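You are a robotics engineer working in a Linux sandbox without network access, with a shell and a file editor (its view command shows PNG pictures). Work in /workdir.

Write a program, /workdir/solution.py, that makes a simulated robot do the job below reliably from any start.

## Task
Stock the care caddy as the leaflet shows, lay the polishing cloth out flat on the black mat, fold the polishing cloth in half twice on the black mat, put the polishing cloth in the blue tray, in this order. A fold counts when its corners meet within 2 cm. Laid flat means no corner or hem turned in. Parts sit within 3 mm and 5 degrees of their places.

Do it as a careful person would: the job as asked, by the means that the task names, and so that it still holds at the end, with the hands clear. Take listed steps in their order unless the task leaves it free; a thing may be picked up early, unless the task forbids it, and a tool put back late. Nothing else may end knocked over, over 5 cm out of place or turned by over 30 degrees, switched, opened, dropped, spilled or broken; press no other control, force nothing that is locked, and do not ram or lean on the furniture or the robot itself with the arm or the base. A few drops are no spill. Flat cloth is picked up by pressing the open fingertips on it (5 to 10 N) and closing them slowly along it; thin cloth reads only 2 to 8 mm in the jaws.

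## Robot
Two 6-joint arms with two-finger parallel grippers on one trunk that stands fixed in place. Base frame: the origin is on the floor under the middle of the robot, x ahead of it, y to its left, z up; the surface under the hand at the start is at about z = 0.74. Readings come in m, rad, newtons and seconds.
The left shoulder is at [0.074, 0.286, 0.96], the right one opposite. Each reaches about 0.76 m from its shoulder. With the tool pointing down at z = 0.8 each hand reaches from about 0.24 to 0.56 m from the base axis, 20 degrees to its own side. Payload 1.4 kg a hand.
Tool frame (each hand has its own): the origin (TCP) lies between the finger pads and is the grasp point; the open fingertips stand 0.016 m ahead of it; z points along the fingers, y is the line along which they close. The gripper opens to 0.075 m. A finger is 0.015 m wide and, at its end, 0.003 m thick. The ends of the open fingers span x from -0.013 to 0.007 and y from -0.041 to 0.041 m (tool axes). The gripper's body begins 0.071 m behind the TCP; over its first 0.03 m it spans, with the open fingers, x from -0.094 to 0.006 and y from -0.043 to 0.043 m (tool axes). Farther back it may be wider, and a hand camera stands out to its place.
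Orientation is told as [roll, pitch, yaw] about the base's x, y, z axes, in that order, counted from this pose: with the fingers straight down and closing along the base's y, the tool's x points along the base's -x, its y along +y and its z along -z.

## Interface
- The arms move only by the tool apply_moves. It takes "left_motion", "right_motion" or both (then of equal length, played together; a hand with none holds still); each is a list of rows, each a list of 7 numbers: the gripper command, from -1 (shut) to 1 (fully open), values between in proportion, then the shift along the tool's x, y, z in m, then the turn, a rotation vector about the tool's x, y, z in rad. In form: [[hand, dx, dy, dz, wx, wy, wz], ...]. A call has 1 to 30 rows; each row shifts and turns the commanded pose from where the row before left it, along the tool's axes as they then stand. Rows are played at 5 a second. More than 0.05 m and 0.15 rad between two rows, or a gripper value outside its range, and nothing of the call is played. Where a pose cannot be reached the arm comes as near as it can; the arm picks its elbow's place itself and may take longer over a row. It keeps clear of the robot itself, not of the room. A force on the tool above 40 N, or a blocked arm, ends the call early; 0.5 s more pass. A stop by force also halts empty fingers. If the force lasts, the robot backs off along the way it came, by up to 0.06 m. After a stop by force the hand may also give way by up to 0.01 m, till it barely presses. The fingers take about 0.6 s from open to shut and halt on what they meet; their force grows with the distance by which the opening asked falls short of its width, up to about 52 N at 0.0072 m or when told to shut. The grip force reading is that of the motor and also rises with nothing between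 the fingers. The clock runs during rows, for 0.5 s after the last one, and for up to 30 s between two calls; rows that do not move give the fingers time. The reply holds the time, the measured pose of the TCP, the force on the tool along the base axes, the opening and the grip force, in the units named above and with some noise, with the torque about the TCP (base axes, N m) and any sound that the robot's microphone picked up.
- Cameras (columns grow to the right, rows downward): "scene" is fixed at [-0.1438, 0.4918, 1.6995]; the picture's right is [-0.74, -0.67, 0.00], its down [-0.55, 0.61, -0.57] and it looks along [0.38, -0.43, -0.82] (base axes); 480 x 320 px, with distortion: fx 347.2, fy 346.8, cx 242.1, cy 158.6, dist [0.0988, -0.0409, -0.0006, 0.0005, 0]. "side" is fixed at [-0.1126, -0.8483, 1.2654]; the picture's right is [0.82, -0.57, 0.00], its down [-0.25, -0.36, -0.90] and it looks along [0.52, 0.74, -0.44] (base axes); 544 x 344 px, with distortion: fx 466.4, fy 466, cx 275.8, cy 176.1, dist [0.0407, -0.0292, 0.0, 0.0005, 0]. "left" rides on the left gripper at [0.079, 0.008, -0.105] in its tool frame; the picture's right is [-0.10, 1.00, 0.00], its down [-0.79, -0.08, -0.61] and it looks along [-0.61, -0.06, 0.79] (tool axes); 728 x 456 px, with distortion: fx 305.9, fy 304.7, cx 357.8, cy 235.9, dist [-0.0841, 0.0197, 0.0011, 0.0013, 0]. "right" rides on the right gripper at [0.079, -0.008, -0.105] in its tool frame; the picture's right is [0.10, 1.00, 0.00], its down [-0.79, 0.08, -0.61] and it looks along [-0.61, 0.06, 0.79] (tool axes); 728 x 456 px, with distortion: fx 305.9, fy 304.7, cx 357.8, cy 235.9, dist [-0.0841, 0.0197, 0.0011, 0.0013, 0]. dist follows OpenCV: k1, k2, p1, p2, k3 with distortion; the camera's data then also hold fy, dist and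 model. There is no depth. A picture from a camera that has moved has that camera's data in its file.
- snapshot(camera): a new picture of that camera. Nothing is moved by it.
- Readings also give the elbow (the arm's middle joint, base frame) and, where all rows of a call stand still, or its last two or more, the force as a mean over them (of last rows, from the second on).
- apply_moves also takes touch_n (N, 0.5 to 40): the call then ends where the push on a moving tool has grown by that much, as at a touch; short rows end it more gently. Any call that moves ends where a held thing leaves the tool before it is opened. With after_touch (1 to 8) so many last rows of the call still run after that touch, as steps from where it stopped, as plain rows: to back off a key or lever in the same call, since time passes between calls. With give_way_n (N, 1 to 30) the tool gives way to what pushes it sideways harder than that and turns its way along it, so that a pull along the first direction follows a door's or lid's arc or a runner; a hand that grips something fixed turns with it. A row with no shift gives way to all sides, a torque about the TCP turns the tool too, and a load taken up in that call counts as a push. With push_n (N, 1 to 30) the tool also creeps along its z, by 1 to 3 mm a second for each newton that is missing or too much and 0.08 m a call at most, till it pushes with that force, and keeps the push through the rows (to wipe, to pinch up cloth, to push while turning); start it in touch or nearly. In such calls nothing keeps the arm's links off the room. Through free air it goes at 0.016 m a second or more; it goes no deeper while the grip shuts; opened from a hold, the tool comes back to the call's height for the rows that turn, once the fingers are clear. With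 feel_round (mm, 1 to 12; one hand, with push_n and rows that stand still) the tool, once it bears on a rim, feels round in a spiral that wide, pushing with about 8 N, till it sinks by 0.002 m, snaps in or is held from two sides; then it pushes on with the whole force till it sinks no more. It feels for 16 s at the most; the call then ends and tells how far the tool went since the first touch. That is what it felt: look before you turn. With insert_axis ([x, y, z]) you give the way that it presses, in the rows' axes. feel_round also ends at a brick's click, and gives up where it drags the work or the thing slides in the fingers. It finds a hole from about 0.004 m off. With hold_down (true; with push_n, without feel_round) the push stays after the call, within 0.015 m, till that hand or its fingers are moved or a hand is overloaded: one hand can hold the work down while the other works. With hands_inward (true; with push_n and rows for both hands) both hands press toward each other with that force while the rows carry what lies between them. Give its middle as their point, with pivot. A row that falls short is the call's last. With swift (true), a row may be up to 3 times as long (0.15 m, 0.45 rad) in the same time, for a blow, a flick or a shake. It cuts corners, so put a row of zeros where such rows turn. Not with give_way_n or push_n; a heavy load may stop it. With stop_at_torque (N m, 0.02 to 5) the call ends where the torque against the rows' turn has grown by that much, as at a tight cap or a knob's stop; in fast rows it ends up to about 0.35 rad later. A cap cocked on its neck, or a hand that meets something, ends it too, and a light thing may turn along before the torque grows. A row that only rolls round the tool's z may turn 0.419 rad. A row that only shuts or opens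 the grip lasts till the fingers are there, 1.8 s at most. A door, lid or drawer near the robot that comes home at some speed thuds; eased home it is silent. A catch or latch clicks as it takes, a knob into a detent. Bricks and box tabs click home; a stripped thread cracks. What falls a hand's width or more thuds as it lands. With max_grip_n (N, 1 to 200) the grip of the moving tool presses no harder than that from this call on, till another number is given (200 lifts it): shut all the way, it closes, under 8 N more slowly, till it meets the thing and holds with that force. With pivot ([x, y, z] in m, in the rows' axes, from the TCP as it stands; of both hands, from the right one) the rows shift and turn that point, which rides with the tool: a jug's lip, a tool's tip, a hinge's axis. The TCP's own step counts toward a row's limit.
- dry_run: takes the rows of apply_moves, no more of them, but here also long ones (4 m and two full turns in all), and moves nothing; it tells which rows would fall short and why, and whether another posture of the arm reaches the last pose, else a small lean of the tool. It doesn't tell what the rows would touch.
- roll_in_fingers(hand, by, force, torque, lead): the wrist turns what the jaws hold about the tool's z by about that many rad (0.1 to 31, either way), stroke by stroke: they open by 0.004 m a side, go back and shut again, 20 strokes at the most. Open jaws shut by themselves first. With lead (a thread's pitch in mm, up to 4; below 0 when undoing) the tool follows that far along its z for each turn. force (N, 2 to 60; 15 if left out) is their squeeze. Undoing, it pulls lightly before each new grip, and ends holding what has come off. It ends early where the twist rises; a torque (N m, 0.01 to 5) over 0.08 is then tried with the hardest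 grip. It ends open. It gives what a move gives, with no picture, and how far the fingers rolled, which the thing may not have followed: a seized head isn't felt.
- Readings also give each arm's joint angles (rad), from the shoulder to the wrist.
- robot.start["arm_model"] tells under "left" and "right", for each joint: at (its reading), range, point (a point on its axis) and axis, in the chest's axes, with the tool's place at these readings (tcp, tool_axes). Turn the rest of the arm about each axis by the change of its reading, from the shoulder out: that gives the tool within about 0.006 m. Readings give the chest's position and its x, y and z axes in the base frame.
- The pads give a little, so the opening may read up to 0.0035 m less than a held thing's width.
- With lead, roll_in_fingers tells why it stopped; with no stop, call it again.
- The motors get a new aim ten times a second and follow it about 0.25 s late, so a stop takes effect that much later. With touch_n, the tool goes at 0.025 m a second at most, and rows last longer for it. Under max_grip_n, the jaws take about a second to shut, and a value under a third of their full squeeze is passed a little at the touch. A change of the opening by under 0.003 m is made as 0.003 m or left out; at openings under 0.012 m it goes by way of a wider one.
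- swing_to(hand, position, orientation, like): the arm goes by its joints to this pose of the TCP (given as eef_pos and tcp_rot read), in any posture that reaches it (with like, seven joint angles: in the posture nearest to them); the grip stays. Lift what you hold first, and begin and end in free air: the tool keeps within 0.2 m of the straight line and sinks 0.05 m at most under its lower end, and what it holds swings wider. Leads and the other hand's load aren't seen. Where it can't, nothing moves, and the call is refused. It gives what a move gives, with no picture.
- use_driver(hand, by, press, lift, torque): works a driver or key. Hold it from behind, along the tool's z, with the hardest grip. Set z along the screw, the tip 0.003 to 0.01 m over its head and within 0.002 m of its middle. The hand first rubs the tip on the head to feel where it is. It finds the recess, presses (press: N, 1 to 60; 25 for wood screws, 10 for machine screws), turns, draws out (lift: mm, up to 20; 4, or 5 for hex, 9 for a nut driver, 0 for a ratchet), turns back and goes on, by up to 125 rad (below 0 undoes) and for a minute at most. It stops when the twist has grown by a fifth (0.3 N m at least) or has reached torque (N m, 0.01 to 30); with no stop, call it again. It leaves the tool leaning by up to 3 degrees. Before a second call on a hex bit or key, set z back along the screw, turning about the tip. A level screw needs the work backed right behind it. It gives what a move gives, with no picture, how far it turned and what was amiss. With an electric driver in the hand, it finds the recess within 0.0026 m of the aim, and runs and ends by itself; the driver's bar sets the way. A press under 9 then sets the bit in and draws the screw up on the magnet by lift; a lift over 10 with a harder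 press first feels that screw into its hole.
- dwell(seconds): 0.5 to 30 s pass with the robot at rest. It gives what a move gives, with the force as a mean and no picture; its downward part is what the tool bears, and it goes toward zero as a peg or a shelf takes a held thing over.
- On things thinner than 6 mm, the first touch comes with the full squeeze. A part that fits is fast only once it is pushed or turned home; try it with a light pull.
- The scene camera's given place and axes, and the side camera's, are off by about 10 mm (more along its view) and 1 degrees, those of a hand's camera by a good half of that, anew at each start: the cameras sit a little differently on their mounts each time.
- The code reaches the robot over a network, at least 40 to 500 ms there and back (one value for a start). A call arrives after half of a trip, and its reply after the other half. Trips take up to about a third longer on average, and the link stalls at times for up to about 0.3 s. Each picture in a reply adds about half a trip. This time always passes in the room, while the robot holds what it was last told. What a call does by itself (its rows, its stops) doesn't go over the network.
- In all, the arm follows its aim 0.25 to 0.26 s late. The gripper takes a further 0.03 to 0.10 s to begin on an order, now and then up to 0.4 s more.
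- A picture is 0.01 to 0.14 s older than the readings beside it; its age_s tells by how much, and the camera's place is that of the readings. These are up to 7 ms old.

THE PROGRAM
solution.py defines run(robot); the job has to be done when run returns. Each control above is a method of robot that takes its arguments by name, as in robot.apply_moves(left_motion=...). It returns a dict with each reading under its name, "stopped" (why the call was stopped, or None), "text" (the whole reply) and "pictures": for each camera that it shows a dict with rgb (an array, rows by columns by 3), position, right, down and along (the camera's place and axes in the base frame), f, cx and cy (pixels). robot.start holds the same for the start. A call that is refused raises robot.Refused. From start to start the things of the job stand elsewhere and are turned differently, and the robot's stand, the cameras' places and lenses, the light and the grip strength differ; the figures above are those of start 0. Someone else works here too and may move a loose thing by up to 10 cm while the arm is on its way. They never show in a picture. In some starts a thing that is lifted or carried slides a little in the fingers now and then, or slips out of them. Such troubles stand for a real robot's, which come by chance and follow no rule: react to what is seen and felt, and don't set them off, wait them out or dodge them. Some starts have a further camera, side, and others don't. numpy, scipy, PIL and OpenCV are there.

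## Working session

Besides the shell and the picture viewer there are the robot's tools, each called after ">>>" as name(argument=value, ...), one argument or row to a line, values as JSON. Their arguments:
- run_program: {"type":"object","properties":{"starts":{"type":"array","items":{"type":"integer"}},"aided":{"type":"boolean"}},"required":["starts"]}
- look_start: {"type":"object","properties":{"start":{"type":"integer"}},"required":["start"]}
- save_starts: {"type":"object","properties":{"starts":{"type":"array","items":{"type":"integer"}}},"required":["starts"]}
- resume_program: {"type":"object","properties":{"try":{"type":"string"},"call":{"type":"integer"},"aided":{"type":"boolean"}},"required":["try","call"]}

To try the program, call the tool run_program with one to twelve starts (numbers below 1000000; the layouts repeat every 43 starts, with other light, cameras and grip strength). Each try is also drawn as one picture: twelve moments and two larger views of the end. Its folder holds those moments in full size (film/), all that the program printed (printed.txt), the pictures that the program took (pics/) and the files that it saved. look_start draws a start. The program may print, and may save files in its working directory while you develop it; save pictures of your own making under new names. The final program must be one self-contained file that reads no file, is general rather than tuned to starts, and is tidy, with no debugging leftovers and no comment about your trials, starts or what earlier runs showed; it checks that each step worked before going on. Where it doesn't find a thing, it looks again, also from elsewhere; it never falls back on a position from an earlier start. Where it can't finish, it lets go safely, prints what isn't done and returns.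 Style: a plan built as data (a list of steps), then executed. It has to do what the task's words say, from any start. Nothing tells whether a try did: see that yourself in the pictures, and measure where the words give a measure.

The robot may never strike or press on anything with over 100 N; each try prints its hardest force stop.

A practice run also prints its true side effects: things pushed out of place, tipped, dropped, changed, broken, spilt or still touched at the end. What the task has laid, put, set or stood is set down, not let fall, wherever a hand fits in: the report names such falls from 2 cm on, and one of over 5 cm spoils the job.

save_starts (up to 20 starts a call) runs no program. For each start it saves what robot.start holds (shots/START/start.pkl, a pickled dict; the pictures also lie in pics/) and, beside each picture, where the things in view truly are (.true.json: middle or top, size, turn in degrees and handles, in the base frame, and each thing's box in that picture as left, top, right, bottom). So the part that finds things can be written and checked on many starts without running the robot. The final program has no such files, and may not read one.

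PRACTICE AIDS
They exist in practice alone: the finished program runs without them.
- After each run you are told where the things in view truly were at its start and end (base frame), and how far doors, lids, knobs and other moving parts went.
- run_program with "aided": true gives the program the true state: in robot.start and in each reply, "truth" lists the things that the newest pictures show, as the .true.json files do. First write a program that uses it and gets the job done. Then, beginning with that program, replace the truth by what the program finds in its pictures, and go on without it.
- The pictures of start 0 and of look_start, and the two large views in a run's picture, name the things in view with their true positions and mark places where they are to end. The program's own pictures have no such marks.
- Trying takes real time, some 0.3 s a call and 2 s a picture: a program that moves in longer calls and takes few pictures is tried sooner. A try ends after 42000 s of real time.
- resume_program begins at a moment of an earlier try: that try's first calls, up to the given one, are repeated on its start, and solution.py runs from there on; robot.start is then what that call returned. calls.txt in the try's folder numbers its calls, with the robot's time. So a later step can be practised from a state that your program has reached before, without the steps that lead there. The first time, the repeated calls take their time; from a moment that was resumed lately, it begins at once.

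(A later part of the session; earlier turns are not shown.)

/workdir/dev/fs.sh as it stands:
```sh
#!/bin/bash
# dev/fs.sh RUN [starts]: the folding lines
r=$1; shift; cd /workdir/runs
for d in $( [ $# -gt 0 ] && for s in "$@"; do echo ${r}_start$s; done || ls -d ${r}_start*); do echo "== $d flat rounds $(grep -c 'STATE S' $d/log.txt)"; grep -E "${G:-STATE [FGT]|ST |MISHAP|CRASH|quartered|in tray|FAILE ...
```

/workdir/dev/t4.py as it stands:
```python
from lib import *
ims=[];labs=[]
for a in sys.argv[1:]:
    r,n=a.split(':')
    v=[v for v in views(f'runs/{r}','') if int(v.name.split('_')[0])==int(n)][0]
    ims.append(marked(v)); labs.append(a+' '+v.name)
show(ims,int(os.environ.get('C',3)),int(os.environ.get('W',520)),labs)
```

>>> run_program(
  starts=[254,217,219,248,235,227,236,240,251,241,228,256],
  aided=true,
)

```text
start 254: the program ran to its end; ended at 1231 s after 697 calls; force stops 0; side effects: none; picture: runs/164_start254/film.png
truly, at the start (base frame, m): floor oil bottle middle [0.31, -0.357, 0.79], turned -116.0 degrees; beeswax jar middle [0.271, -0.452, 0.76], turned 0.0 degrees; felt buffer middle [0.269, -0.538, 0.764], turned -71.0 degrees; light stain pot middle [0.233, -0.345, 0.763], turned -82.0 degrees; dark stain pot middle [0.196, -0.554, 0.763], turned -172.0 degrees; polishing cloth middle [0.481, 0.186, 0.759], its own corners [[0.44, 0.174, 0.741], [0.476, 0.076, 0.741], [0.429, 0.132, 0.775], [0.557, 0.26, 0.741]], 22% lying open; black mat top [0.353, -0.12, 0.744], turned -90.0 degrees; tray top [0.291, 0.248, 0.744], turned -89.0 degrees; care caddy middle [0.423, -0.445, 0.753], turned -90.0 degrees; blue tray middle [0.291, 0.248, 0.75], turned -89.0 degrees; leaflet middle [0.682, -0.247,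 0.873], turned -87.0 degrees; yellow plug middle [0.33, -0.73, 0.747], turned -90.0 degrees
truly, at the end (base frame, m): floor oil bottle middle [0.452, -0.4, 0.802], turned -117.0 degrees; beeswax jar middle [0.449, -0.48, 0.772], turned 11.0 degrees; felt buffer middle [0.388, -0.391, 0.776], turned -37.0 degrees; light stain pot middle [0.383, -0.453, 0.775], turned -61.0 degrees; dark stain pot middle [0.383, -0.505, 0.775], turned -113.0 degrees; polishing cloth middle [0.376, -0.107, 0.747], its own corners [[0.248, 0.037, 0.745], [0.504, 0.019, 0.769], [0.507, -0.256, 0.751], [0.246, -0.238, 0.753]], 92% lying open; black mat top [0.353, -0.12, 0.744], turned -90.0 degrees; blue tray middle [0.291, 0.248, 0.75], turned -89.0 degrees; care caddy middle [0.423, -0.445, 0.753], turned -90.0 degrees

start 217: the program ran to its end; ended at 763 s after 497 calls; force stops 0; side effects: none; picture: runs/164_start217/film.png
truly, at the start (base frame, m): floor oil bottle middle [0.287, -0.136, 0.79], turned -171.0 degrees; beeswax jar middle [0.266, -0.22, 0.76], turned -117.0 degrees; felt buffer middle [0.222, -0.304, 0.764], turned -170.0 degrees; light stain pot middle [0.348, -0.331, 0.763], turned 10.0 degrees; dark stain pot middle [0.208, -0.112, 0.763], turned 158.0 degrees; polishing cloth middle [0.549, 0.512, 0.766], its own corners [[0.508, 0.484, 0.741], [0.568, 0.399, 0.741], [0.495, 0.47, 0.759], [0.601, 0.571, 0.741]], 20% lying open; black mat top [0.353, 0.13, 0.744], turned -90.0 degrees; tray top [0.284, 0.484, 0.744], turned -99.0 degrees; care caddy middle [0.423, -0.195, 0.753], turned -90.0 degrees; blue tray middle [0.284, 0.484, 0.75], turned -99.0 degrees; leaflet middle [0.664, -0.119, 0.873], turned -91.0 degrees
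truly, at the end (base frame, m): floor oil bottle middle [0.451, -0.149, 0.802], turned 170.0 degrees; beeswax jar middle [0.451, -0.229, 0.772], turned -131.0 degrees; felt buffer middle [0.388, -0.141, 0.776], turned -148.0 degrees; light stain pot middle [0.395, 0.02, 0.767], turned 12.0 degrees; dark stain pot middle [0.208, -0.112, 0.763], turned 158.0 degrees; polishing cloth middle [0.549, 0.512, 0.766], its own corners [[0.508, 0.484, 0.741], [0.568, 0.399, 0.741], [0.495, 0.47, 0.759], [0.601, 0.571, 0.741]], 20% lying open; black mat top [0.353, 0.13, 0.744], turned -90.0 degrees; tray top [0.284, 0.484, 0.744], turned -99.0 degrees; blue tray middle [0.284, 0.484, 0.75], turned -99.0 degrees; shipping label middle [0.323, 0.755, 0.815], turned -90.0 degrees; care caddy middle [0.423, -0.195, 0.753], turned -90.0 degrees; label feeder middle [0.349, 0.755, 0.777], turned -90.0 degrees; yellow plug middle [0.33, -0.48, 0.747], turned -90.0 degrees; yellow lead middle [0.231, -0.51, 0.743]; yellow plug middle [0.33, -0.54, 0.747], turned -90.0 degrees; gypsum cube middle [0.423, -0.548, 0.775], turned -90.0 degrees
Stopped, since a step could not be finished. Not done: stand the light stain pot in its hole in the care caddy; stand the dark stain pot in its hole in the care caddy; find the polishing cloth; lay the polishing cloth out flat on the black mat; fold the polishing cloth in half; fold the polishing cloth in half again; put the polishing cloth in the blue tray

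start 219: the program ran to its end; ended at 362 s after 268 calls; force stops 0; side effects: none; picture: runs/164_start219/film.png
truly, at the start (base frame, m): floor oil bottle middle [0.307, -0.371, 0.79], turned -9.0 degrees; beeswax jar middle [0.217, -0.405, 0.76], turned -30.0 degrees; felt buffer middle [0.242, -0.295, 0.764], turned 134.0 degrees; light stain pot middle [0.311, -0.217, 0.763], turned -86.0 degrees; dark stain pot middle [0.202, -0.18, 0.763], turned -34.0 degrees; polishing cloth middle [0.54, 0.347, 0.757], its own corners [[0.495, 0.348, 0.741], [0.536, 0.25, 0.741], [0.476, 0.334, 0.753], [0.635, 0.452, 0.742]], 24% lying open; black mat top [0.353, 0.03, 0.744], turned -90.0 degrees; tray top [0.282, 0.381, 0.744], turned -91.0 degrees; blue tray middle [0.282, 0.381, 0.75], turned -91.0 degrees; care caddy middle [0.423, -0.295, 0.753], turned -90.0 degrees
truly, at the end (base frame, m): floor oil bottle middle [0.452, -0.25, 0.802], turned 14.0 degrees; beeswax jar middle [0.45, -0.33, 0.772], turned -57.0 degrees; felt buffer middle [0.387, -0.241, 0.776], turned -158.0 degrees; light stain pot middle [0.383, -0.304, 0.775], turned -135.0 degrees; dark stain pot middle [0.394, -0.083, 0.767], turned -34.0 degrees; polishing cloth middle [0.54, 0.347, 0.757], its own corners [[0.495, 0.348, 0.741], [0.536, 0.25, 0.741], [0.476, 0.334, 0.753], [0.635, 0.452, 0.742]], 24% lying open; black mat top [0.353, 0.03, 0.744], turned -90.0 degrees; tray top [0.282, 0.381, 0.744], turned -91.0 degrees; blue tray middle [0.282, 0.381, 0.75], turned -91.0 degrees; shipping label middle [0.323, 0.655, 0.815], turned -90.0 degrees; care caddy middle [0.423, -0.295, 0.753], turned -90.0 degrees; label feeder middle [0.349, 0.655, 0.777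], turned -90.0 degrees; yellow plug middle [0.33, -0.58, 0.747], turned -90.0 degrees; yellow lead middle [0.231, -0.61, 0.743]; yellow plug middle [0.33, -0.64, 0.747], turned -90.0 degrees; gypsum cube middle [0.423, -0.648, 0.775], turned -90.0 degrees
Stopped, since a step could not be finished. Not done: stand the dark stain pot in its hole in the care caddy; find the polishing cloth; lay the polishing cloth out flat on the black mat; fold the polishing cloth in half; fold the polishing cloth in half again; put the polishing cloth in the blue tray

start 248: the program ran to its end; ended at 1165 s after 824 calls; force stops 0; side effects: none; picture: runs/164_start248/film.png
truly, at the start (base frame, m): floor oil bottle middle [0.376, -0.426, 0.79], turned -166.0 degrees; beeswax jar middle [0.276, -0.441, 0.76], turned 175.0 degrees; felt buffer middle [0.195, -0.436, 0.764], turned -21.0 degrees; light stain pot middle [0.315, -0.267, 0.763], turned 128.0 degrees; dark stain pot middle [0.219, -0.336, 0.763], turned 97.0 degrees; polishing cloth middle [0.537, 0.375, 0.76], its own corners [[0.484, 0.345, 0.741], [0.537, 0.248, 0.741], [0.473, 0.335, 0.766], [0.591, 0.465, 0.741]], 22% lying open; black mat top [0.353, 0.03, 0.744], turned -90.0 degrees; tray top [0.315, 0.39, 0.744], turned -88.0 degrees; care caddy middle [0.423, -0.295, 0.753], turned -90.0 degrees; leaflet middle [0.662, -0.139, 0.873], turned -91.0 degrees; blue tray middle [0.315, 0.39, 0.75], turned -88.0 degrees
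truly, at the end (base frame, m): floor oil bottle middle [0.452, -0.249, 0.802], turned -137.0 degrees; beeswax jar middle [0.449, -0.329, 0.772], turned -171.0 degrees; felt buffer middle [0.388, -0.242, 0.776], turned 48.0 degrees; light stain pot middle [0.383, -0.304, 0.775], turned 74.0 degrees; dark stain pot middle [0.381, -0.354, 0.775], turned 82.0 degrees; polishing cloth middle [0.372, 0.012, 0.747], its own corners [[0.444, -0.129, 0.746], [0.436, 0.158, 0.748], [0.434, 0.158, 0.752], [0.443, -0.12, 0.747]], 51% lying open; black mat top [0.353, 0.03, 0.744], turned -90.0 degrees; tray top [0.315, 0.39, 0.744], turned -88.0 degrees; care caddy middle [0.423, -0.295, 0.753], turned -90.0 degrees; blue tray middle [0.315, 0.39, 0.75], turned -88.0 degrees; leaflet middle [0.662, -0.139, 0.873], turned -91.0 degrees

start 235: the program ran to its end; ended at 1180 s after 915 calls; force stops 0; side effects: none; picture: runs/164_start235/film.png
truly, at the start (base frame, m): floor oil bottle middle [0.342, -0.546, 0.79], turned -21.0 degrees; beeswax jar middle [0.315, -0.387, 0.76], turned -94.0 degrees; felt buffer middle [0.259, -0.478, 0.764], turned -70.0 degrees; light stain pot middle [0.242, -0.353, 0.763], turned 80.0 degrees; dark stain pot middle [0.343, -0.314, 0.763], turned -43.0 degrees; polishing cloth middle [0.554, 0.246, 0.761], its own corners [[0.517, 0.223, 0.741], [0.58, 0.161, 0.741], [0.504, 0.189, 0.799], [0.602, 0.368, 0.741]], 20% lying open; black mat top [0.403, -0.07, 0.744], turned -90.0 degrees; tray top [0.324, 0.281, 0.744], turned -92.0 degrees; care caddy middle [0.473, -0.395, 0.753], turned -90.0 degrees; blue tray middle [0.324, 0.281, 0.75], turned -92.0 degrees; leaflet middle [0.728, -0.207, 0.873],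 turned -93.0 degrees
truly, at the end (base frame, m): floor oil bottle middle [0.502, -0.349, 0.802], turned 14.0 degrees; beeswax jar middle [0.498, -0.429, 0.772], turned -123.0 degrees; felt buffer middle [0.438, -0.341, 0.776], turned -81.0 degrees; light stain pot middle [0.434, -0.403, 0.775], turned 110.0 degrees; dark stain pot middle [0.434, -0.457, 0.775], turned -93.0 degrees; polishing cloth middle [0.373, -0.063, 0.746], its own corners [[0.236, -0.208, 0.749], [0.255, 0.053, 0.747], [0.512, 0.081, 0.75], [0.52, -0.202, 0.748]], 99% lying open; black mat top [0.403, -0.07, 0.744], turned -90.0 degrees; tray top [0.324, 0.281, 0.744], turned -92.0 degrees; blue tray middle [0.324, 0.281, 0.75], turned -92.0 degrees; care caddy middle [0.473, -0.395, 0.753], turned -90.0 degrees
lay the polishing cloth out flat on the black mat: the cloth did not come up in the fingers
lay the polishing cloth out flat on the black mat: the cloth is not where it was seen
lay the polishing cloth out flat on the black mat: the cloth is not where it was seen
lay the polishing cloth out flat on the black mat: the hands cannot get at the cloth there

start 227: the program ran to its end; ended at 881 s after 647 calls; force stops 0; side effects: none; picture: runs/164_start227/film.png
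truly, at the start (base frame, m): floor oil bottle middle [0.396, -0.382, 0.79], turned -71.0 degrees; beeswax jar middle [0.357, -0.251, 0.76], turned -92.0 degrees; felt buffer middle [0.27, -0.161, 0.764], turned -46.0 degrees; light stain pot middle [0.27, -0.324, 0.763], turned 178.0 degrees; dark stain pot middle [0.349, -0.177, 0.763], turned 33.0 degrees; polishing cloth middle [0.57, 0.461, 0.761], its own corners [[0.537, 0.453, 0.741], [0.571, 0.37, 0.741], [0.518, 0.409, 0.758], [0.655, 0.545, 0.741]], 20% lying open; black mat top [0.403, 0.08, 0.744], turned -90.0 degrees; tray top [0.364, 0.423, 0.744], turned -93.0 degrees; yellow lead middle [0.282, -0.56, 0.743]; yellow plug middle [0.38, -0.53, 0.747], turned -90.0 degrees; yellow plug middle [0.38, -0.59, 0.747], turned -90.0 degrees; gypsum cube middle [0.473, -0.598, 0.775], turned -90.0 degrees; red plug middle [0.38, -0.674, 0.747], turned -90.0 degrees; care caddy middle [0.473, -0.245, 0.753], turned -90.0 degrees; blue tray middle [0.364, 0.423, 0.75], turned -93.0 degrees; cement cube middle [0.473, -0.676, 0.775], turned -90.0 degrees
truly, at the end (base frame, m): floor oil bottle middle [0.502, -0.201, 0.802], turned -45.0 degrees; beeswax jar middle [0.501, -0.28, 0.772], turned -113.0 degrees; felt buffer middle [0.438, -0.191, 0.776], turned -124.0 degrees; light stain pot middle [0.435, -0.252, 0.775], turned -138.0 degrees; dark stain pot middle [0.434, -0.305, 0.775], turned -36.0 degrees; polishing cloth middle [0.355, 0.444, 0.751], its own corners [[0.408, 0.374, 0.745], [0.41, 0.369, 0.747], [0.417, 0.37, 0.757], [0.413, 0.375, 0.773]], 25% lying open; black mat top [0.403, 0.08, 0.744], turned -90.0 degrees; tray top [0.364, 0.423, 0.744], turned -93.0 degrees; blue tray middle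 [0.364, 0.423, 0.75], turned -93.0 degrees; shipping label middle [0.373, 0.705, 0.815], turned -90.0 degrees; label feeder middle [0.399, 0.705, 0.777], turned -90.0 degrees; care caddy middle [0.473, -0.245, 0.753], turned -90.0 degrees; yellow plug middle [0.38, -0.53, 0.747], turned -90.0 degrees; yellow lead middle [0.282, -0.56, 0.743]; yellow plug middle [0.38, -0.59, 0.747], turned -90.0 degrees; gypsum cube middle [0.473, -0.598, 0.775], turned -90.0 degrees
lay the polishing cloth out flat on the black mat: the cloth did not come up in the fingers

start 236: the program ran to its end; ended at 1177 s after 891 calls; force stops 0; side effects: none; picture: runs/164_start236/film.png
truly, at the start (base frame, m): floor oil bottle middle [0.269, -0.257, 0.79], turned -56.0 degrees; beeswax jar middle [0.295, -0.354, 0.76], turned -25.0 degrees; felt buffer middle [0.404, -0.49, 0.764], turned -131.0 degrees; light stain pot middle [0.294, -0.489, 0.763], turned -172.0 degrees; dark stain pot middle [0.259, -0.435, 0.763], turned 56.0 degrees; polishing cloth middle [0.512, 0.354, 0.759], its own corners [[0.484, 0.34, 0.741], [0.537, 0.263, 0.741], [0.456, 0.321, 0.741], [0.574, 0.452, 0.741]], 22% lying open; black mat top [0.403, -0.02, 0.744], turned -90.0 degrees; tray top [0.349, 0.329, 0.744], turned -85.0 degrees; care caddy middle [0.473, -0.345, 0.753], turned -90.0 degrees; blue tray middle [0.349, 0.329, 0.75], turned -85.0 degrees; yellow plug middle [0.38, -0.63, 0.747], turned -90.0 degrees; yellow lead middle [0.281, -0.66, 0.743]
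truly, at the end (base frame, m): floor oil bottle middle [0.502, -0.301, 0.802], turned -98.0 degrees; beeswax jar middle [0.497, -0.381, 0.772], turned -38.0 degrees; felt buffer middle [0.437, -0.29, 0.776], turned -116.0 degrees; light stain pot middle [0.434, -0.351, 0.775], turned -172.0 degrees; dark stain pot middle [0.434, -0.404, 0.775], turned 73.0 degrees; polishing cloth middle [0.409, -0.001, 0.748], its own corners [[0.537, 0.147, 0.748], [0.526, -0.103, 0.76], [0.276, -0.144, 0.749], [0.275, 0.121, 0.746]], 91% lying open; black mat top [0.403, -0.02, 0.744], turned -90.0 degrees; tray top [0.349, 0.329, 0.744], turned -85.0 degrees; blue tray middle [0.349, 0.329, 0.75], turned -85.0 degrees; care caddy middle [0.473, -0.345, 0.753], turned -90.0 degrees
lay the polishing cloth out flat on the black mat: a hand could not get to where it was sent
lay the polishing cloth out flat on the black mat: the cloth is not where it was seen
lay the polishing cloth out flat on the black mat: the cloth is not where it was seen
lay the polishing cloth out flat on the black mat: the cloth did not come up in the fingers

start 240: the program ran to its end; ended at 1191 s after 700 calls; force stops 0; side effects: none; picture: runs/164_start240/film.png
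truly, at the start (base frame, m): floor oil bottle middle [0.403, -0.344, 0.79], turned 96.0 degrees; beeswax jar middle [0.322, -0.396, 0.76], turned 43.0 degrees; felt buffer middle [0.344, -0.522, 0.764], turned 157.0 degrees; light stain pot middle [0.314, -0.302, 0.763], turned -118.0 degrees; dark stain pot middle [0.433, -0.518, 0.763], turned 87.0 degrees; polishing cloth middle [0.558, 0.321, 0.756], its own corners [[0.532, 0.308, 0.741], [0.577, 0.227, 0.741], [0.497, 0.258, 0.761], [0.61, 0.466, 0.75]], 29% lying open; black mat top [0.453, -0.07, 0.744], turned -90.0 degrees; tray top [0.396, 0.287, 0.744], turned -88.0 degrees; blue tray middle [0.396, 0.287, 0.75], turned -88.0 degrees; yellow lead middle [0.331, -0.71, 0.743]; yellow plug middle [0.43, -0.68, 0.747], turned -90.0 degrees; yellow plug middle [0.43, -0.74, 0.747], turned -90.0 degrees; care caddy middle [0.523, -0.395, 0.753], turned -90.0 degrees
truly, at the end (base frame, m): floor oil bottle middle [0.549, -0.349, 0.802], turned 98.0 degrees; beeswax jar middle [0.551, -0.43, 0.772], turned 5.0 degrees; felt buffer middle [0.486, -0.34, 0.776], turned -170.0 degrees; light stain pot middle [0.484, -0.403, 0.775], turned -160.0 degrees; dark stain pot middle [0.485, -0.456, 0.775], turned 97.0 degrees; polishing cloth middle [0.341, -0.059, 0.756], its own corners [[0.475, -0.151, 0.745], [0.297, -0.144, 0.757], [0.286, 0.075, 0.745], [0.322, 0.032, 0.745]], 42% lying open; black mat top [0.453, -0.07, 0.744], turned -90.0 degrees; tray top [0.395, 0.287, 0.744], turned -88.0 degrees; blue tray middle [0.395, 0.287, 0.75], turned -88.0 degrees; care caddy middle [0.523, -0.395, 0.753], turned -90.0 degrees; leaflet middle [0.755, -0.277, 0.873], turned -101.0 degrees
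lay the polishing cloth out flat on the black mat: the cloth did not come up in the fingers

start 251: the program ran to its end; ended at 795 s after 556 calls; force stops 0; side effects: none; picture: runs/164_start251/film.png
truly, at the start (base frame, m): floor oil bottle middle [0.402, -0.304, 0.79], turned 82.0 degrees; beeswax jar middle [0.33, -0.35, 0.76], turned -97.0 degrees; felt buffer middle [0.382, -0.468, 0.764], turned 40.0 degrees; light stain pot middle [0.302, -0.496, 0.763], turned 63.0 degrees; dark stain pot middle [0.328, -0.259, 0.763], turned -40.0 degrees; polishing cloth middle [0.591, 0.3, 0.761], its own corners [[0.557, 0.276, 0.741], [0.614, 0.196, 0.741], [0.545, 0.25, 0.777], [0.622, 0.412, 0.743]], 20% lying open; black mat top [0.453, -0.02, 0.744], turned -90.0 degrees; tray top [0.414, 0.304, 0.744], turned -93.0 degrees; yellow lead middle [0.331, -0.66, 0.743]; yellow plug middle [0.43, -0.63, 0.747], turned -90.0 degrees; yellow plug middle [0.43, -0.69, 0.747], turned -90.0 degrees; care caddy middle [0.523, -0.345, 0.753], turned -90.0 degrees; blue tray middle [0.414, 0.304, 0.75], turned -93.0 degrees; gypsum cube middle [0.523, -0.698, 0.775], turned -90.0 degrees; red plug middle [0.43, -0.774, 0.747], turned -90.0 degrees; cement cube middle [0.523, -0.776, 0.775], turned -90.0 degrees
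truly, at the end (base frame, m): floor oil bottle middle [0.549, -0.299, 0.802], turned 82.0 degrees; beeswax jar middle [0.551, -0.379, 0.772], turned -151.0 degrees; felt buffer middle [0.488, -0.29, 0.776], turned 54.0 degrees; light stain pot middle [0.484, -0.352, 0.775], turned 65.0 degrees; dark stain pot middle [0.481, -0.406, 0.775], turned -72.0 degrees; polishing cloth middle [0.409, 0.334, 0.749], its own corners [[0.477, 0.264, 0.748], [0.475, 0.263, 0.748], [0.477, 0.264, 0.75], [0.478, 0.275, 0.745]], 26% lying open; black mat top [0.453, -0.02, 0.744], turned -90.0 degrees; tray top [0.414, 0.303, 0.744], turned -93.0 degrees; blue tray middle [0.414, 0.303, 0.75], turned -93.0 degrees; shipping label middle [0.423, 0.605, 0.815], turned -90.0 degrees; yellow lead middle [0.331, -0.66, 0.743]; label feeder middle [0.449, 0.605, 0.777], turned -90.0 degrees; yellow plug middle [0.43, -0.63, 0.747], turned -90.0 degrees; care caddy middle [0.523, -0.345, 0.753], turned -90.0 degrees; yellow plug middle [0.43, -0.69, 0.747], turned -90.0 degrees; gypsum cube middle [0.523, -0.698, 0.775], turned -90.0 degrees
lay the polishing cloth out flat on the black mat: the cloth did not come up in the fingers
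lay the polishing cloth out flat on the black mat: a hand could not get to where it was sent

start 241: the program ran to its end; ended at 1161 s after 833 calls; force stops 0; side effects: none; picture: runs/164_start241/film.png
truly, at the start (base frame, m): floor oil bottle middle [0.409, -0.253, 0.79], turned 106.0 degrees; beeswax jar middle [0.311, -0.474, 0.76], turned 161.0 degrees; felt buffer middle [0.358, -0.329, 0.764], turned -81.0 degrees; light stain pot middle [0.292, -0.22, 0.763], turned 81.0 degrees; dark stain pot middle [0.296, -0.278, 0.763], turned 59.0 degrees; polishing cloth middle [0.561, 0.4, 0.76], its own corners [[0.517, 0.393, 0.741], [0.567, 0.305, 0.741], [0.547, 0.323, 0.784], [0.602, 0.533, 0.741]], 23% lying open; black mat top [0.453, 0.03, 0.744], turned -90.0 degrees; tray top [0.381, 0.387, 0.744], turned -82.0 degrees; yellow lead middle [0.331, -0.61, 0.743]; yellow plug middle [0.43, -0.58, 0.747], turned -90.0 degrees; yellow plug middle [0.43, -0.64, 0.747], turned -90.0 degrees; blue tray middle [0.381, 0.387, 0.75], turned -82.0 degrees; gypsum cube middle [0.523, -0.648, 0.775], turned -90.0 degrees; red plug middle [0.43, -0.724, 0.747], turned -90.0 degrees; care caddy middle [0.523, -0.295, 0.753], turned -90.0 degrees; cement cube middle [0.523, -0.726, 0.775], turned -90.0 degrees
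truly, at the end (base frame, m): floor oil bottle middle [0.549, -0.251, 0.802], turned 106.0 degrees; beeswax jar middle [0.551, -0.329, 0.772], turned 177.0 degrees; felt buffer middle [0.488, -0.241, 0.776], turned -66.0 degrees; light stain pot middle [0.484, -0.304, 0.775], turned -13.0 degrees; dark stain pot middle [0.484, -0.357, 0.775], turned -44.0 degrees; polishing cloth middle [0.417, 0.001, 0.747], its own corners [[0.282, 0.146, 0.752], [0.272, -0.108, 0.755], [0.544, -0.141, 0.755], [0.555, 0.138, 0.745]], 92% lying open; black mat top [0.453, 0.03, 0.744], turned -90.0 degrees; tray top [0.381, 0.387, 0.744], turned -82.0 degrees; care caddy middle [0.523, -0.295, 0.753], turned -90.0 degrees; blue tray middle [0.381, 0.387, 0.75], turned -82.0 degrees

start 228: the program ran to its end; ended at 1136 s after 687 calls; force stops 0; side effects: none; picture: runs/164_start228/film.png
truly, at the start (base frame, m): floor oil bottle middle [0.373, -0.299, 0.79], turned 87.0 degrees; beeswax jar middle [0.413, -0.411, 0.76], turned 158.0 degrees; felt buffer middle [0.443, -0.312, 0.764], turned -15.0 degrees; light stain pot middle [0.325, -0.433, 0.763], turned 100.0 degrees; dark stain pot middle [0.359, -0.496, 0.763], turned 97.0 degrees; polishing cloth middle [0.658, 0.355, 0.761], its own corners [[0.626, 0.358, 0.741], [0.642, 0.261, 0.741], [0.606, 0.317, 0.756], [0.75, 0.443, 0.743]], 23% lying open; black mat top [0.503, -0.02, 0.744], turned -90.0 degrees; tray top [0.437, 0.3, 0.744], turned -84.0 degrees; blue tray middle [0.437, 0.3, 0.75], turned -84.0 degrees; care caddy middle [0.573, -0.345, 0.753], turned -90.0 degrees
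truly, at the end (base frame, m): floor oil bottle middle [0.602, -0.299, 0.802], turned 85.0 degrees; beeswax jar middle [0.597, -0.377, 0.772], turned -135.0 degrees; felt buffer middle [0.538, -0.29, 0.776], turned -28.0 degrees; light stain pot middle [0.531, -0.353, 0.775], turned 89.0 degrees; dark stain pot middle [0.534, -0.404, 0.775], turned 87.0 degrees; polishing cloth middle [0.471, 0.003, 0.747], its own corners [[0.338, -0.145, 0.751], [0.353, 0.094, 0.745], [0.598, 0.154, 0.745], [0.622, -0.125, 0.745]], 95% lying open; black mat top [0.503, -0.02, 0.744], turned -90.0 degrees; tray top [0.434, 0.302, 0.744], turned -84.0 degrees; blue tray middle [0.434, 0.302, 0.75], turned -84.0 degrees; care caddy middle [0.573, -0.345, 0.753], turned -90.0 degrees; leaflet middle [0.83, -0.2, 0.873], turned -95.0 degrees

start 256: the program ran to its end; ended at 627 s after 432 calls; force stops 0; side effects: none; picture: runs/164_start256/film.png
truly, at the start (base frame, m): floor oil bottle middle [0.419, -0.391, 0.79], turned -77.0 degrees; beeswax jar middle [0.362, -0.301, 0.76], turned 154.0 degrees; felt buffer middle [0.352, -0.401, 0.764], turned 90.0 degrees; light stain pot middle [0.374, -0.487, 0.763], turned 121.0 degrees; dark stain pot middle [0.442, -0.28, 0.763], turned 119.0 degrees; polishing cloth middle [0.672, 0.341, 0.765], its own corners [[0.628, 0.325, 0.741], [0.681, 0.271, 0.741], [0.612, 0.31, 0.772], [0.658, 0.422, 0.741]], 19% lying open; black mat top [0.503, -0.02, 0.744], turned -90.0 degrees; tray top [0.443, 0.323, 0.744], turned -97.0 degrees; care caddy middle [0.573, -0.345, 0.753], turned -90.0 degrees; blue tray middle [0.443, 0.323, 0.75], turned -97.0 degrees
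truly, at the end (base frame, m): floor oil bottle middle [0.602, -0.299, 0.802], turned -63.0 degrees; beeswax jar middle [0.596, -0.378, 0.772], turned -154.0 degrees; felt buffer middle [0.537, -0.29, 0.776], turned 95.0 degrees; light stain pot middle [0.531, -0.351, 0.775], turned 116.0 degrees; dark stain pot middle [0.533, -0.405, 0.775], turned 73.0 degrees; polishing cloth middle [0.428, 0.35, 0.748], its own corners [[0.497, 0.286, 0.745], [0.496, 0.281, 0.747], [0.485, 0.275, 0.746], [0.488, 0.276, 0.753]], 26% lying open; black mat top [0.503, -0.02, 0.744], turned -90.0 degrees; tray top [0.443, 0.323, 0.744], turned -97.0 degrees; blue tray middle [0.443, 0.323, 0.75], turned -97.0 degrees; shipping label middle [0.473, 0.605, 0.815], turned -90.0 degrees; yellow lead middle [0.381, -0.66, 0.743]; label feeder middle [0.499, 0.605, 0.777], turned -90.0 degrees; yellow plug middle [0.48, -0.63, 0.747], turned -90.0 degrees; care caddy middle [0.573, -0.345, 0.753], turned -90.0 degrees; yellow plug middle [0.48, -0.69, 0.747], turned -90.0 degrees
```

```bash
cd /workdir && G="STATE [FGT]|inside|ST far|MISHAP|CRASH|FALL|STOPPED|LATE|END" N=200 dev/fs.sh 164
```

```text
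== 164_start217 flat rounds 0
[496] STOPPED a step could not be finished File "solution.py", line 2815, in run
[497] END
== 164_start219 flat rounds 0
[267] STOPPED a step could not be finished File "solution.py", line 2815, in run
[268] END
== 164_start227 flat rounds 17
[435] MISHAP the cloth did not come up in the fingers 
[600] F17 open 0.51 a0422 fill 0.970 dent 2 yaw 1 box [148,293] mat 1 MEET {10:22,32:16} z [22,1,7,23] xy [[74,125],[75,132],[69,-149],[65,-147]]
[607] inside 190
[610] ST far 0:[38,106,21] 1:[40,113,1] 2:[31,-130,7] 3:[26,-127,22] z 15 w [34] top 26
[630] G18 open 0.25 a0201 fill 0.945 dent 3 yaw -9 box [147,145] mat 1 at [[-1,24,1],[-4,-8,2],[2,-10,9],[3,-5,25]] MAX 39 xy 35
[647] T19 open 0.25 a0214 fill 0.980 dent 1 yaw -1 box [148,147] mat 0 at [[-4,2,1],[-2,-3,3],[5,-2,13],[1,3,29]] MAX 28 xy 10 tray [89,88] mid [14,14] top 0.773
[647] END
== 164_start228 flat rounds 18
[687] LATE
[687] END
== 164_start235 flat rounds 23
[260] MISHAP the cloth did not come up in the fingers 
[385] MISHAP the cloth is not where it was seen 
[430] F8 open 0.51 a0424 fill 0.975 dent 2 yaw -2 box [149,293] mat 1 MEET {21:14,30:5} z [8,13,17,10] xy [[61,-151],[61,130],[74,135],[60,-146]]
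[437] inside 209
[440] ST far 0:[18,-130,10] 1:[37,109,11] 2:[51,112,13] 3:[19,-122,10] z 30 w [32] top 40
[459] G9 open 0.27 a0215 fill 0.915 dent 4 yaw -9 box [152,155] mat 1 at [[-14,-13,15],[-3,-1,1],[11,-1,5],[5,16,14]] MAX 36 xy 36
[459] FALL BACK
[671] F17 open 0.54 a0431 fill 0.904 dent 12 yaw -0 box [156,306] mat 1 MEET {21:19,30:38} z [1,1,7,9] xy [[36,-157],[68,125],[68,144],[69,-139]]
[671] FALL BACK
[862] MISHAP the cloth is not where it was seen 
[912] MISHAP the hands cannot get at the cloth there 
[915] LATE
[915] END
== 164_start236 flat rounds 30
[267] MISHAP a hand could not get to where it was sent 
[498] MISHAP the cloth is not where it was seen 
[538] MISHAP the cloth is not where it was seen 
[567] MISHAP the cloth did not come up in the fingers 
[738] F23 open 0.52 a0421 fill 0.975 dent 4 yaw -1 box [148,292] mat 1 MEET {21:11,30:11} z [1,17,21,11] xy [[66,-150],[66,117],[67,128],[61,-150]]
[747] inside 168
[750] ST far 0:[27,-135,1] 1:[38,95,17] 2:[42,104,21] 3:[24,-131,11] z 15 w [29] top 25
[768] G24 open 0.25 a0192 fill 0.924 dent 4 yaw -6 box [143,145] mat 1 at [[1,-13,15],[4,10,1],[-8,7,6],[4,-2,25]] MAX 27 xy 23
[768] FALL BACK
[891] LATE
[891] END
== 164_start240 flat rounds 18
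[568] F13 open 0.49 a0413 fill 0.963 dent 2 yaw 0 box [146,293] mat 1 MEET {21:34,30:28} z [32,30,8,11] xy [[54,-132],[47,122],[60,145],[35,-128]]
[575] inside 171
[578] ST far 0:[18,-109,26] 1:[13,105,29] 2:[31,126,8] 3:[-9,-106,10] z 29 w [27] top 35
[596] G14 open 0.25 a0213 fill 0.835 dent 41 yaw -3 box [153,167] mat 0 at [[14,-4,37],[-15,27,1],[14,-14,7],[-13,-10,19]] MAX 56 xy 51
[596] FALL BACK
[617] MISHAP the cloth did not come up in the fingers 
[700] LATE
[700] END
== 164_start241 flat rounds 22
[474] F9 open 0.52 a0412 fill 0.981 dent 2 yaw -0 box [144,292] mat 1 MEET {21:19,30:9} z [1,1,20,10] xy [[66,142],[64,-141],[63,-139],[63,140]]
[489] inside 234
[492] ST far 0:[29,125,1] 1:[30,-121,1] 2:[33,-115,15] 3:[35,97,6] z 16 w [27] top 23
[511] G10 open 0.25 a0193 fill 0.902 dent 5 yaw -5 box [145,147] mat 1 at [[-6,-17,1],[-7,-19,2],[2,-12,14],[11,48,7]] MAX 70 xy 69
[511] FALL BACK
[703] F18 open 0.54 a0443 fill 0.929 dent 7 yaw 3 box [157,304] mat 1 MEET {10:26,32:46} z [5,1,1,2] xy [[57,156],[45,133],[34,-149],[76,-130]]
[703] FALL BACK
[833] LATE
[833] END
== 164_start248 flat rounds 22
[360] F5 open 0.51 a0415 fill 0.953 dent 4 yaw 2 box [149,293] mat 1 MEET {21:4,30:9} z [1,1,3,4] xy [[53,-131],[46,154],[47,158],[62,-128]]
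[367] inside 196
[370] ST far 0:[10,-113,4] 1:[7,134,2] 2:[9,137,3] 3:[29,-88,1] z 20 w [32] top 31
[389] G6 open 0.27 a0206 fill 0.837 dent 18 yaw -9 box [157,157] mat 1 at [[-4,-15,1],[-24,3,1],[-5,8,1],[33,4,1]] MAX 57 xy 57
[389] FALL BACK
[686] F20 open 0.51 a0425 fill 0.978 dent 2 yaw 0 box [149,292] mat 1 MEET {10:8,32:2} z [4,9,12,10] xy [[49,156],[54,152],[63,-130],[63,-128]]
[699] inside 192
[702] ST far 0:[-4,147,4] 1:[8,129,4] 2:[21,-110,7] 3:[7,-124,13] z 16 w [22] top 24
[723] G21 open 0.36 a0281 fill 0.737 dent 28 yaw 6 box [235,162] mat 1 MEET {21:26,30:57} z [2,1,2,18] xy [[-109,-45],[63,-48],[89,-49],[-84,-94]]
[723] FALL BACK
[824] F26 open 0.51 a0427 fill 0.985 dent 2 yaw 0 box [148,293] mat 1 MEET {21:4,30:9} z [2,4,8,3] xy [[64,-132],[56,155],[54,155],[63,-123]]
[824] LATE
[824] END
== 164_start251 flat rounds 14
[313] MISHAP the cloth did not come up in the fingers 
[329] MISHAP a hand could not get to where it was sent 
[509] F14 open 0.53 a0424 fill 0.987 dent 1 yaw 0 box [147,292] mat 1 MEET {21:3,30:3} z [1,1,3,4] xy [[74,145],[76,-140],[75,-143],[73,144]]
[516] inside 215
[519] ST far 0:[42,125,1] 1:[36,-119,1] 2:[37,-121,3] 3:[41,124,5] z 18 w [42] top 25
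[538] G15 open 0.26 a0212 fill 0.970 dent 1 yaw -2 box [148,148] mat 1 at [[-1,-5,3],[-3,-5,4],[1,-2,5],[3,11,1]] MAX 17 xy 17
[555] T16 open 0.26 a0211 fill 0.926 dent 4 yaw -0 box [154,148] mat 0 at [[0,-3,4],[-2,-4,4],[0,-3,6],[1,9,1]] MAX 13 xy 12 tray [82,100] mid [6,22] top 0.768
[556] END
== 164_start254 flat rounds 21
[418] F11 open 0.49 a0421 fill 0.968 dent 5 yaw -1 box [149,292] mat 1 MEET {10:4,32:2} z [3,3,1,2] xy [[76,-141],[74,-145],[77,140],[77,142]]
[427] inside -172
[430] ST far 0:[45,-120,1] 1:[26,-144,8] 2:[41,127,1] 3:[44,120,5] z 27 w [20] top 35
[450] G12 open 0.28 a0228 fill 0.819 dent 22 yaw -16 box [157,177] mat 1 at [[29,18,1],[-27,-19,7],[-13,-10,1],[11,9,2]] MAX 67 xy 67
[450] FALL BACK
[579] F19 open 0.52 a0422 fill 0.961 dent 7 yaw -1 box [147,299] mat 1 MEET {10:12,32:30} z [1,7,5,11] xy [[78,-143],[77,-132],[49,151],[75,136]]
[588] inside 165
[591] ST far 0:[24,-144,1] 1:[32,-121,4] 2:[32,123,5] 3:[38,123,12] z 32 w [20] top 39
[609] G20 open 0.3 a0233 fill 0.749 dent 23 yaw -22 box [151,206] mat 1 at [[-44,-29,1],[53,2,1],[46,0,4],[-55,28,9]] MAX 112 xy 112
[609] FALL BACK
[697] LATE
[697] END
== 164_start256 flat rounds 5
[379] F5 open 0.51 a0421 fill 0.982 dent 1 yaw -1 box [147,291] mat 1 MEET {10:11,32:5} z [12,1,1,6] xy [[71,135],[71,138],[67,-144],[69,-145]]
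[392] inside 239
[395] ST far 0:[37,110,12] 1:[37,114,1] 2:[28,-124,1] 3:[30,-125,6] z 36 w [67] top 46
[415] G6 open 0.26 a0215 fill 0.956 dent 1 yaw -9 box [154,146] mat 1 at [[4,5,1],[5,1,3],[-7,-4,2],[-3,-2,9]] MAX 14 xy 14
[432] T7 open 0.26 a0213 fill 0.963 dent 1 yaw -5 box [151,147] mat 0 at [[6,7,1],[5,2,3],[-7,-4,2],[-4,-3,9]] MAX 16 xy 16 tray [79,92] mid [1,18] top 0.76
[432] END
```

```bash
cd /workdir && for d in runs/164_start*; do echo "== $d"; grep -E "STATE [FG]|inside|stand|ST far|ST lay3|near|lean|left the tool" $d/log.txt | awk '/STATE F/{p=1} p{print} /STATE G/{p=0}' | sed -E 's/ t[0-9.]+ r[0-9]+\]/]/; s/STATE //; s/ sides \[[^]]*\]//; s/ area 0\./ a/; s/ +/ /g; s/\{.*stopped.: .//; s/; the commanded.*//' | cut -c1-190; done
```

```text
== runs/164_start217
== runs/164_start219
== runs/164_start227
[600] F17 open 0.51 a0422 fill 0.970 dent 2 yaw 1 box [148,293] mat 1 MEET {10:22,32:16} z [22,1,7,23] xy [[74,125],[75,132],[69,-149],[65,-147]]
[602] lean 14
[604] stand [0,-1,4] deep 9 aside -11 tilt -2 F [-1.8 -0.2 4.7]
[607] inside 190 F [-2.9 2.7 7.6] tilt -2
[610] ST far 0:[38,106,21] 1:[40,113,1] 2:[31,-130,7] 3:[26,-127,22] z 15 w [34] top 26 F [-0. 0. -0.] true [39,40]
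[613] near [22,-1,3] edge -16 ends 287 [7,287,0] hand [104,-3,14]
[623] ST lay3 0:[63,10,47] 1:[64,-15,42] 2:[71,-19,44] 3:[70,-39,56] z 170 w [34,34] top 183 F [-2. -2. -1.]
[630] G18 open 0.25 a0201 fill 0.945 dent 3 yaw -9 box [147,145] mat 1 at [[-1,24,1],[-4,-8,2],[2,-10,9],[3,-5,25]] MAX 39 xy 35
== runs/164_start228
== runs/164_start235
[430] F8 open 0.51 a0424 fill 0.975 dent 2 yaw -2 box [149,293] mat 1 MEET {21:14,30:5} z [8,13,17,10] xy [[61,-151],[61,130],[74,135],[60,-146]]
[432] lean 18
[434] stand [1,-2,4] deep 24 aside -23 tilt -5 F [-1.3 0.1 5.5]
[437] inside 209 F [-2.7 2.7 7.4] tilt -11
[440] ST far 0:[18,-130,10] 1:[37,109,11] 2:[51,112,13] 3:[19,-122,10] z 30 w [32] top 40 F [-2. 1. 0.] true [41,46]
[443] near [47,-3,3] edge -27 ends 292 [20,291,0] hand [90,-14,15]
[452] ST lay3 0:[51,-22,37] 1:[59,4,46] 2:[70,8,42] 3:[61,-57,85] z 173 w [25,29] top 190 F [ 0. -1. -1.]
[459] G9 open 0.27 a0215 fill 0.915 dent 4 yaw -9 box [152,155] mat 1 at [[-14,-13,15],[-3,-1,1],[11,-1,5],[5,16,14]] MAX 36 xy 36
[671] F17 open 0.54 a0431 fill 0.904 dent 12 yaw -0 box [156,306] mat 1 MEET {21:19,30:38} z [1,1,7,9] xy [[36,-157],[68,125],[68,144],[69,-139]]
[682] note apply_moves stopped in row 4 (right hand): the held thing left the tool
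== runs/164_start236
[738] F23 open 0.52 a0421 fill 0.975 dent 4 yaw -1 box [148,292] mat 1 MEET {21:11,30:11} z [1,17,21,11] xy [[66,-150],[66,117],[67,128],[61,-150]]
[740] lean 14
[742] stand [-1,0,5] deep 58 aside -4 tilt -5 F [-0.7 1.3 3.6]
[744] stand [4,-1,5] deep -4 aside -14 tilt -9 F [-1.2 0.3 6.3]
[747] inside 168 F [-4.7 2.1 8.4] tilt -5
[750] ST far 0:[27,-135,1] 1:[38,95,17] 2:[42,104,21] 3:[24,-131,11] z 15 w [29] top 25 F [ 1. 0. -1.] true [38,42]
[753] near [32,1,3] edge -16 ends 291 [20,290,0] hand [97,-6,14]
[761] ST lay3 0:[49,-29,38] 1:[65,7,53] 2:[46,14,45] 3:[62,-39,58] z 173 w [20,28] top 190 F [-0. -1. -2.]
[768] G24 open 0.25 a0192 fill 0.924 dent 4 yaw -6 box [143,145] mat 1 at [[1,-13,15],[4,10,1],[-8,7,6],[4,-2,25]] MAX 27 xy 23
== runs/164_start240
[568] F13 open 0.49 a0413 fill 0.963 dent 2 yaw 0 box [146,293] mat 1 MEET {21:34,30:28} z [32,30,8,11] xy [[54,-132],[47,122],[60,145],[35,-128]]
[570] lean 22
[572] stand [3,-3,5] deep -21 aside -29 tilt -7 F [-0.8 0.2 4.6]
[575] inside 171 F [-3.8 2.6 8.4] tilt -9
[578] ST far 0:[18,-109,26] 1:[13,105,29] 2:[31,126,8] 3:[-9,-106,10] z 29 w [27] top 35 F [-2. 1. -1.] true [39,38]
[581] near [42,6,3] edge -18 ends 298 [5,298,0] hand [96,-14,15]
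[589] ST lay3 0:[53,-46,64] 1:[42,40,57] 2:[55,2,35] 3:[34,-22,58] z 173 w [30,27] top 190 F [-1. -1. -1.]
[596] G14 open 0.25 a0213 fill 0.835 dent 41 yaw -3 box [153,167] mat 0 at [[14,-4,37],[-15,27,1],[14,-14,7],[-13,-10,19]] MAX 56 xy 51
== runs/164_start241
[474] F9 open 0.52 a0412 fill 0.981 dent 2 yaw -0 box [144,292] mat 1 MEET {21:19,30:9} z [1,1,20,10] xy [[66,142],[64,-141],[63,-139],[63,140]]
[476] lean 14
[478] stand [1,-1,4] deep 56 aside -6 tilt 3 F [-0.3 -0.7 5.1]
[480] stand [8,-1,4] deep -50 aside -12 tilt -5 F [-0.7 0.7 6.8]
[482] stand [0,2,4] deep 64 aside 19 tilt 5 F [-0.3 0.3 7.7]
[484] stand [8,-1,4] deep -41 aside -10 tilt 0 F [-1.1 0.5 6.3]
[486] stand [2,1,4] deep 50 aside 5 tilt 5 F [-1.1 0.6 7. ]
[489] inside 234 F [-1.8 2.3 8.7] tilt 2
[492] ST far 0:[29,125,1] 1:[30,-121,1] 2:[33,-115,15] 3:[35,97,6] z 16 w [27] top 23 F [ 1. -0. -1.] true [37,65]
[495] near [41,-2,3] edge -31 ends 301 [4,301,0] hand [89,1,14]
[504] ST lay3 0:[69,5,36] 1:[69,1,46] 2:[74,-34,60] 3:[76,23,67] z 172 w [27,23] top 186 F [-0. 0. -2.]
[511] G10 open 0.25 a0193 fill 0.902 dent 5 yaw -5 box [145,147] mat 1 at [[-6,-17,1],[-7,-19,2],[2,-12,14],[11,48,7]] MAX 70 xy 69
[703] F18 open 0.54 a0443 fill 0.929 dent 7 yaw 3 box [157,304] mat 1 MEET {10:26,32:46} z [5,1,1,2] xy [[57,156],[45,133],[34,-149],[76,-130]]
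== runs/164_start248
[360] F5 open 0.51 a0415 fill 0.953 dent 4 yaw 2 box [149,293] mat 1 MEET {21:4,30:9} z [1,1,3,4] xy [[53,-131],[46,154],[47,158],[62,-128]]
[362] lean 14
[364] stand [2,0,4] deep 18 aside -5 tilt 4 F [-0.6 0.2 4.9]
[367] inside 196 F [0. 0. 8.3] tilt -7
[370] ST far 0:[10,-113,4] 1:[7,134,2] 2:[9,137,3] 3:[29,-88,1] z 20 w [32] top 31 F [ 0. -2. -1.] true [38,61]
[373] near [25,2,3] edge -13 ends 291 [-8,291,0] hand [106,2,12]
[382] ST lay3 0:[18,17,39] 1:[34,27,37] 2:[38,31,39] 3:[62,-22,75] z 171 w [24,29] top 185 F [ 1. -0. -0.]
[389] G6 open 0.27 a0206 fill 0.837 dent 18 yaw -9 box [157,157] mat 1 at [[-4,-15,1],[-24,3,1],[-5,8,1],[33,4,1]] MAX 57 xy 57
[686] F20 open 0.51 a0425 fill 0.978 dent 2 yaw 0 box [149,292] mat 1 MEET {10:8,32:2} z [4,9,12,10] xy [[49,156],[54,152],[63,-130],[63,-128]]
[688] lean 14
[690] stand [-2,-1,4] deep 59 aside -13 tilt -4 F [ 0. -0.4 6.8]
[692] stand [7,-2,4] deep -67 aside -17 tilt -12 F [-1.1 0.2 6.1]
[694] stand [-1,1,4] deep 41 aside 7 tilt -4 F [-0.2 -0.1 6.1]
[696] stand [2,1,4] deep 10 aside 11 tilt 1 F [-2.6 1.3 6.1]
[699] inside 192 F [-1.8 1.5 10.2] tilt -1
[702] ST far 0:[-4,147,4] 1:[8,129,4] 2:[21,-110,7] 3:[7,-124,13] z 16 w [22] top 24 F [-1. -0. -1.] true [43,13]
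[705] near [26,5,3] edge -24 ends 311 [-3,311,0] hand [104,0,13]
[716] ST lay3 0:[-86,53,1] 1:[41,16,38] 2:[62,-16,51] 3:[-58,-28,5] z 172 w [18,22] top 187 F [ 0. -2. -2.]
[723] G21 open 0.36 a0281 fill 0.737 dent 28 yaw 6 box [235,162] mat 1 MEET {21:26,30:57} z [2,1,2,18] xy [[-109,-45],[63,-48],[89,-49],[-84,-94]]
[824] F26 open 0.51 a0427 fill 0.985 dent 2 yaw 0 box [148,293] mat 1 MEET {21:4,30:9} z [2,4,8,3] xy [[64,-132],[56,155],[54,155],[63,-123]]
== runs/164_start251
[509] F14 open 0.53 a0424 fill 0.987 dent 1 yaw 0 box [147,292] mat 1 MEET {21:3,30:3} z [1,1,3,4] xy [[74,145],[76,-140],[75,-143],[73,144]]
[511] lean 14
[513] stand [0,-2,5] deep 30 aside -16 tilt -4 F [-1.5 1.8 5. ]
[516] inside 215 F [-2.8 2.7 7.6] tilt -3
[519] ST far 0:[42,125,1] 1:[36,-119,1] 2:[37,-121,3] 3:[41,124,5] z 18 w [42] top 25 F [-0. 1. -1.] true [40,43]
[522] near [20,0,3] edge -15 ends 286 [6,286,0] hand [109,-7,12]
[531] ST lay3 0:[77,9,34] 1:[77,-7,38] 2:[83,-13,47] 3:[69,11,37] z 169 w [28,40] top 183 F [-1. -0. -1.]
[538] G15 open 0.26 a0212 fill 0.970 dent 1 yaw -2 box [148,148] mat 1 at [[-1,-5,3],[-3,-5,4],[1,-2,5],[3,11,1]] MAX 17 xy 17
== runs/164_start254
[418] F11 open 0.49 a0421 fill 0.968 dent 5 yaw -1 box [149,292] mat 1 MEET {10:4,32:2} z [3,3,1,2] xy [[76,-141],[74,-145],[77,140],[77,142]]
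[420] lean 34
[422] stand [3,-4,5] deep -37 aside -37 tilt -14 F [-1.1 0.6 2.7]
[424] stand [-3,0,4] deep 6 aside 2 tilt -7 F [-1.1 2.1 3.4]
[427] inside -172 F [-2.3 2.2 4.8] tilt -24
[430] ST far 0:[45,-120,1] 1:[26,-144,8] 2:[41,127,1] 3:[44,120,5] z 27 w [20] top 35 F [-3. 2. 0.] true [44,15]
[433] near [46,-9,3] edge -15 ends 304 [-6,304,0] hand [93,-4,15]
[443] ST lay3 0:[61,-27,61] 1:[24,-10,18] 2:[31,4,19] 3:[60,11,41] z 171 w [27,20] top 190 F [-1. -0. -1.]
[450] G12 open 0.28 a0228 fill 0.819 dent 22 yaw -16 box [157,177] mat 1 at [[29,18,1],[-27,-19,7],[-13,-10,1],[11,9,2]] MAX 67 xy 67
[579] F19 open 0.52 a0422 fill 0.961 dent 7 yaw -1 box [147,299] mat 1 MEET {10:12,32:30} z [1,7,5,11] xy [[78,-143],[77,-132],[49,151],[75,136]]
[581] lean 30
[583] stand [3,-3,4] deep -76 aside -32 tilt -9 F [-1.3 0.9 2.9]
[585] stand [-1,0,4] deep -9 aside 0 tilt -8 F [0.2 0.8 4.5]
[588] inside 165 F [-2.1 2.6 7.6] tilt -15
[591] ST far 0:[24,-144,1] 1:[32,-121,4] 2:[32,123,5] 3:[38,123,12] z 32 w [20] top 39 F [-0. 1. -0.] true [13,41]
[594] near [30,-3,3] edge -15 ends 297 [-2,297,0] hand [104,-2,15]
[602] ST lay3 0:[-7,3,4] 1:[63,-25,53] 2:[48,19,36] 3:[-20,30,7] z 170 w [20,20] top 186 F [-1. -1. 0.]
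[609] G20 open 0.3 a0233 fill 0.749 dent 23 yaw -22 box [151,206] mat 1 at [[-44,-29,1],[53,2,1],[46,0,4],[-55,28,9]] MAX 112 xy 112
== runs/164_start256
[379] F5 open 0.51 a0421 fill 0.982 dent 1 yaw -1 box [147,291] mat 1 MEET {10:11,32:5} z [12,1,1,6] xy [[71,135],[71,138],[67,-144],[69,-145]]
[381] lean 22
[383] stand [2,-1,4] deep 68 aside -11 tilt -4 F [0.1 0.5 4.5]
[385] stand [10,-1,4] deep -88 aside -7 tilt -10 F [-2.1 1.2 6. ]
[387] stand [3,0,5] deep 87 aside -3 tilt -5 F [0.1 0.3 2.6]
[389] stand [8,1,4] deep 36 aside 16 tilt -12 F [-0.8 1.1 5.2]
[392] inside 239 F [-2.6 2.1 7.1] tilt -7
[395] ST far 0:[37,110,12] 1:[37,114,1] 2:[28,-124,1] 3:[30,-125,6] z 36 w [67] top 46 F [-2. 1. 0.] true [45,46]
[398] near [43,-13,3] edge -17 ends 287 [2,287,0] hand [109,0,16]
[408] ST lay3 0:[61,6,45] 1:[68,-14,39] 2:[58,-14,39] 3:[64,-26,48] z 172 w [32,61] top 185 F [ 0. 0. -0.]
[415] G6 open 0.26 a0215 fill 0.956 dent 1 yaw -9 box [154,146] mat 1 at [[4,5,1],[5,1,3],[-7,-4,2],[-3,-2,9]] MAX 14 xy 14
```

```bash
cd /workdir && C=4 W=480 ./py dev/t4.py 164_start241:474 164_start241:489 164_start241:492 164_start241:495 164_start248:360 164_start248:367 164_start248:370 164_start248:373 164_start235:430 164_start235:437 164_start235:440 164_start235:443
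```

```text
(no output)
```

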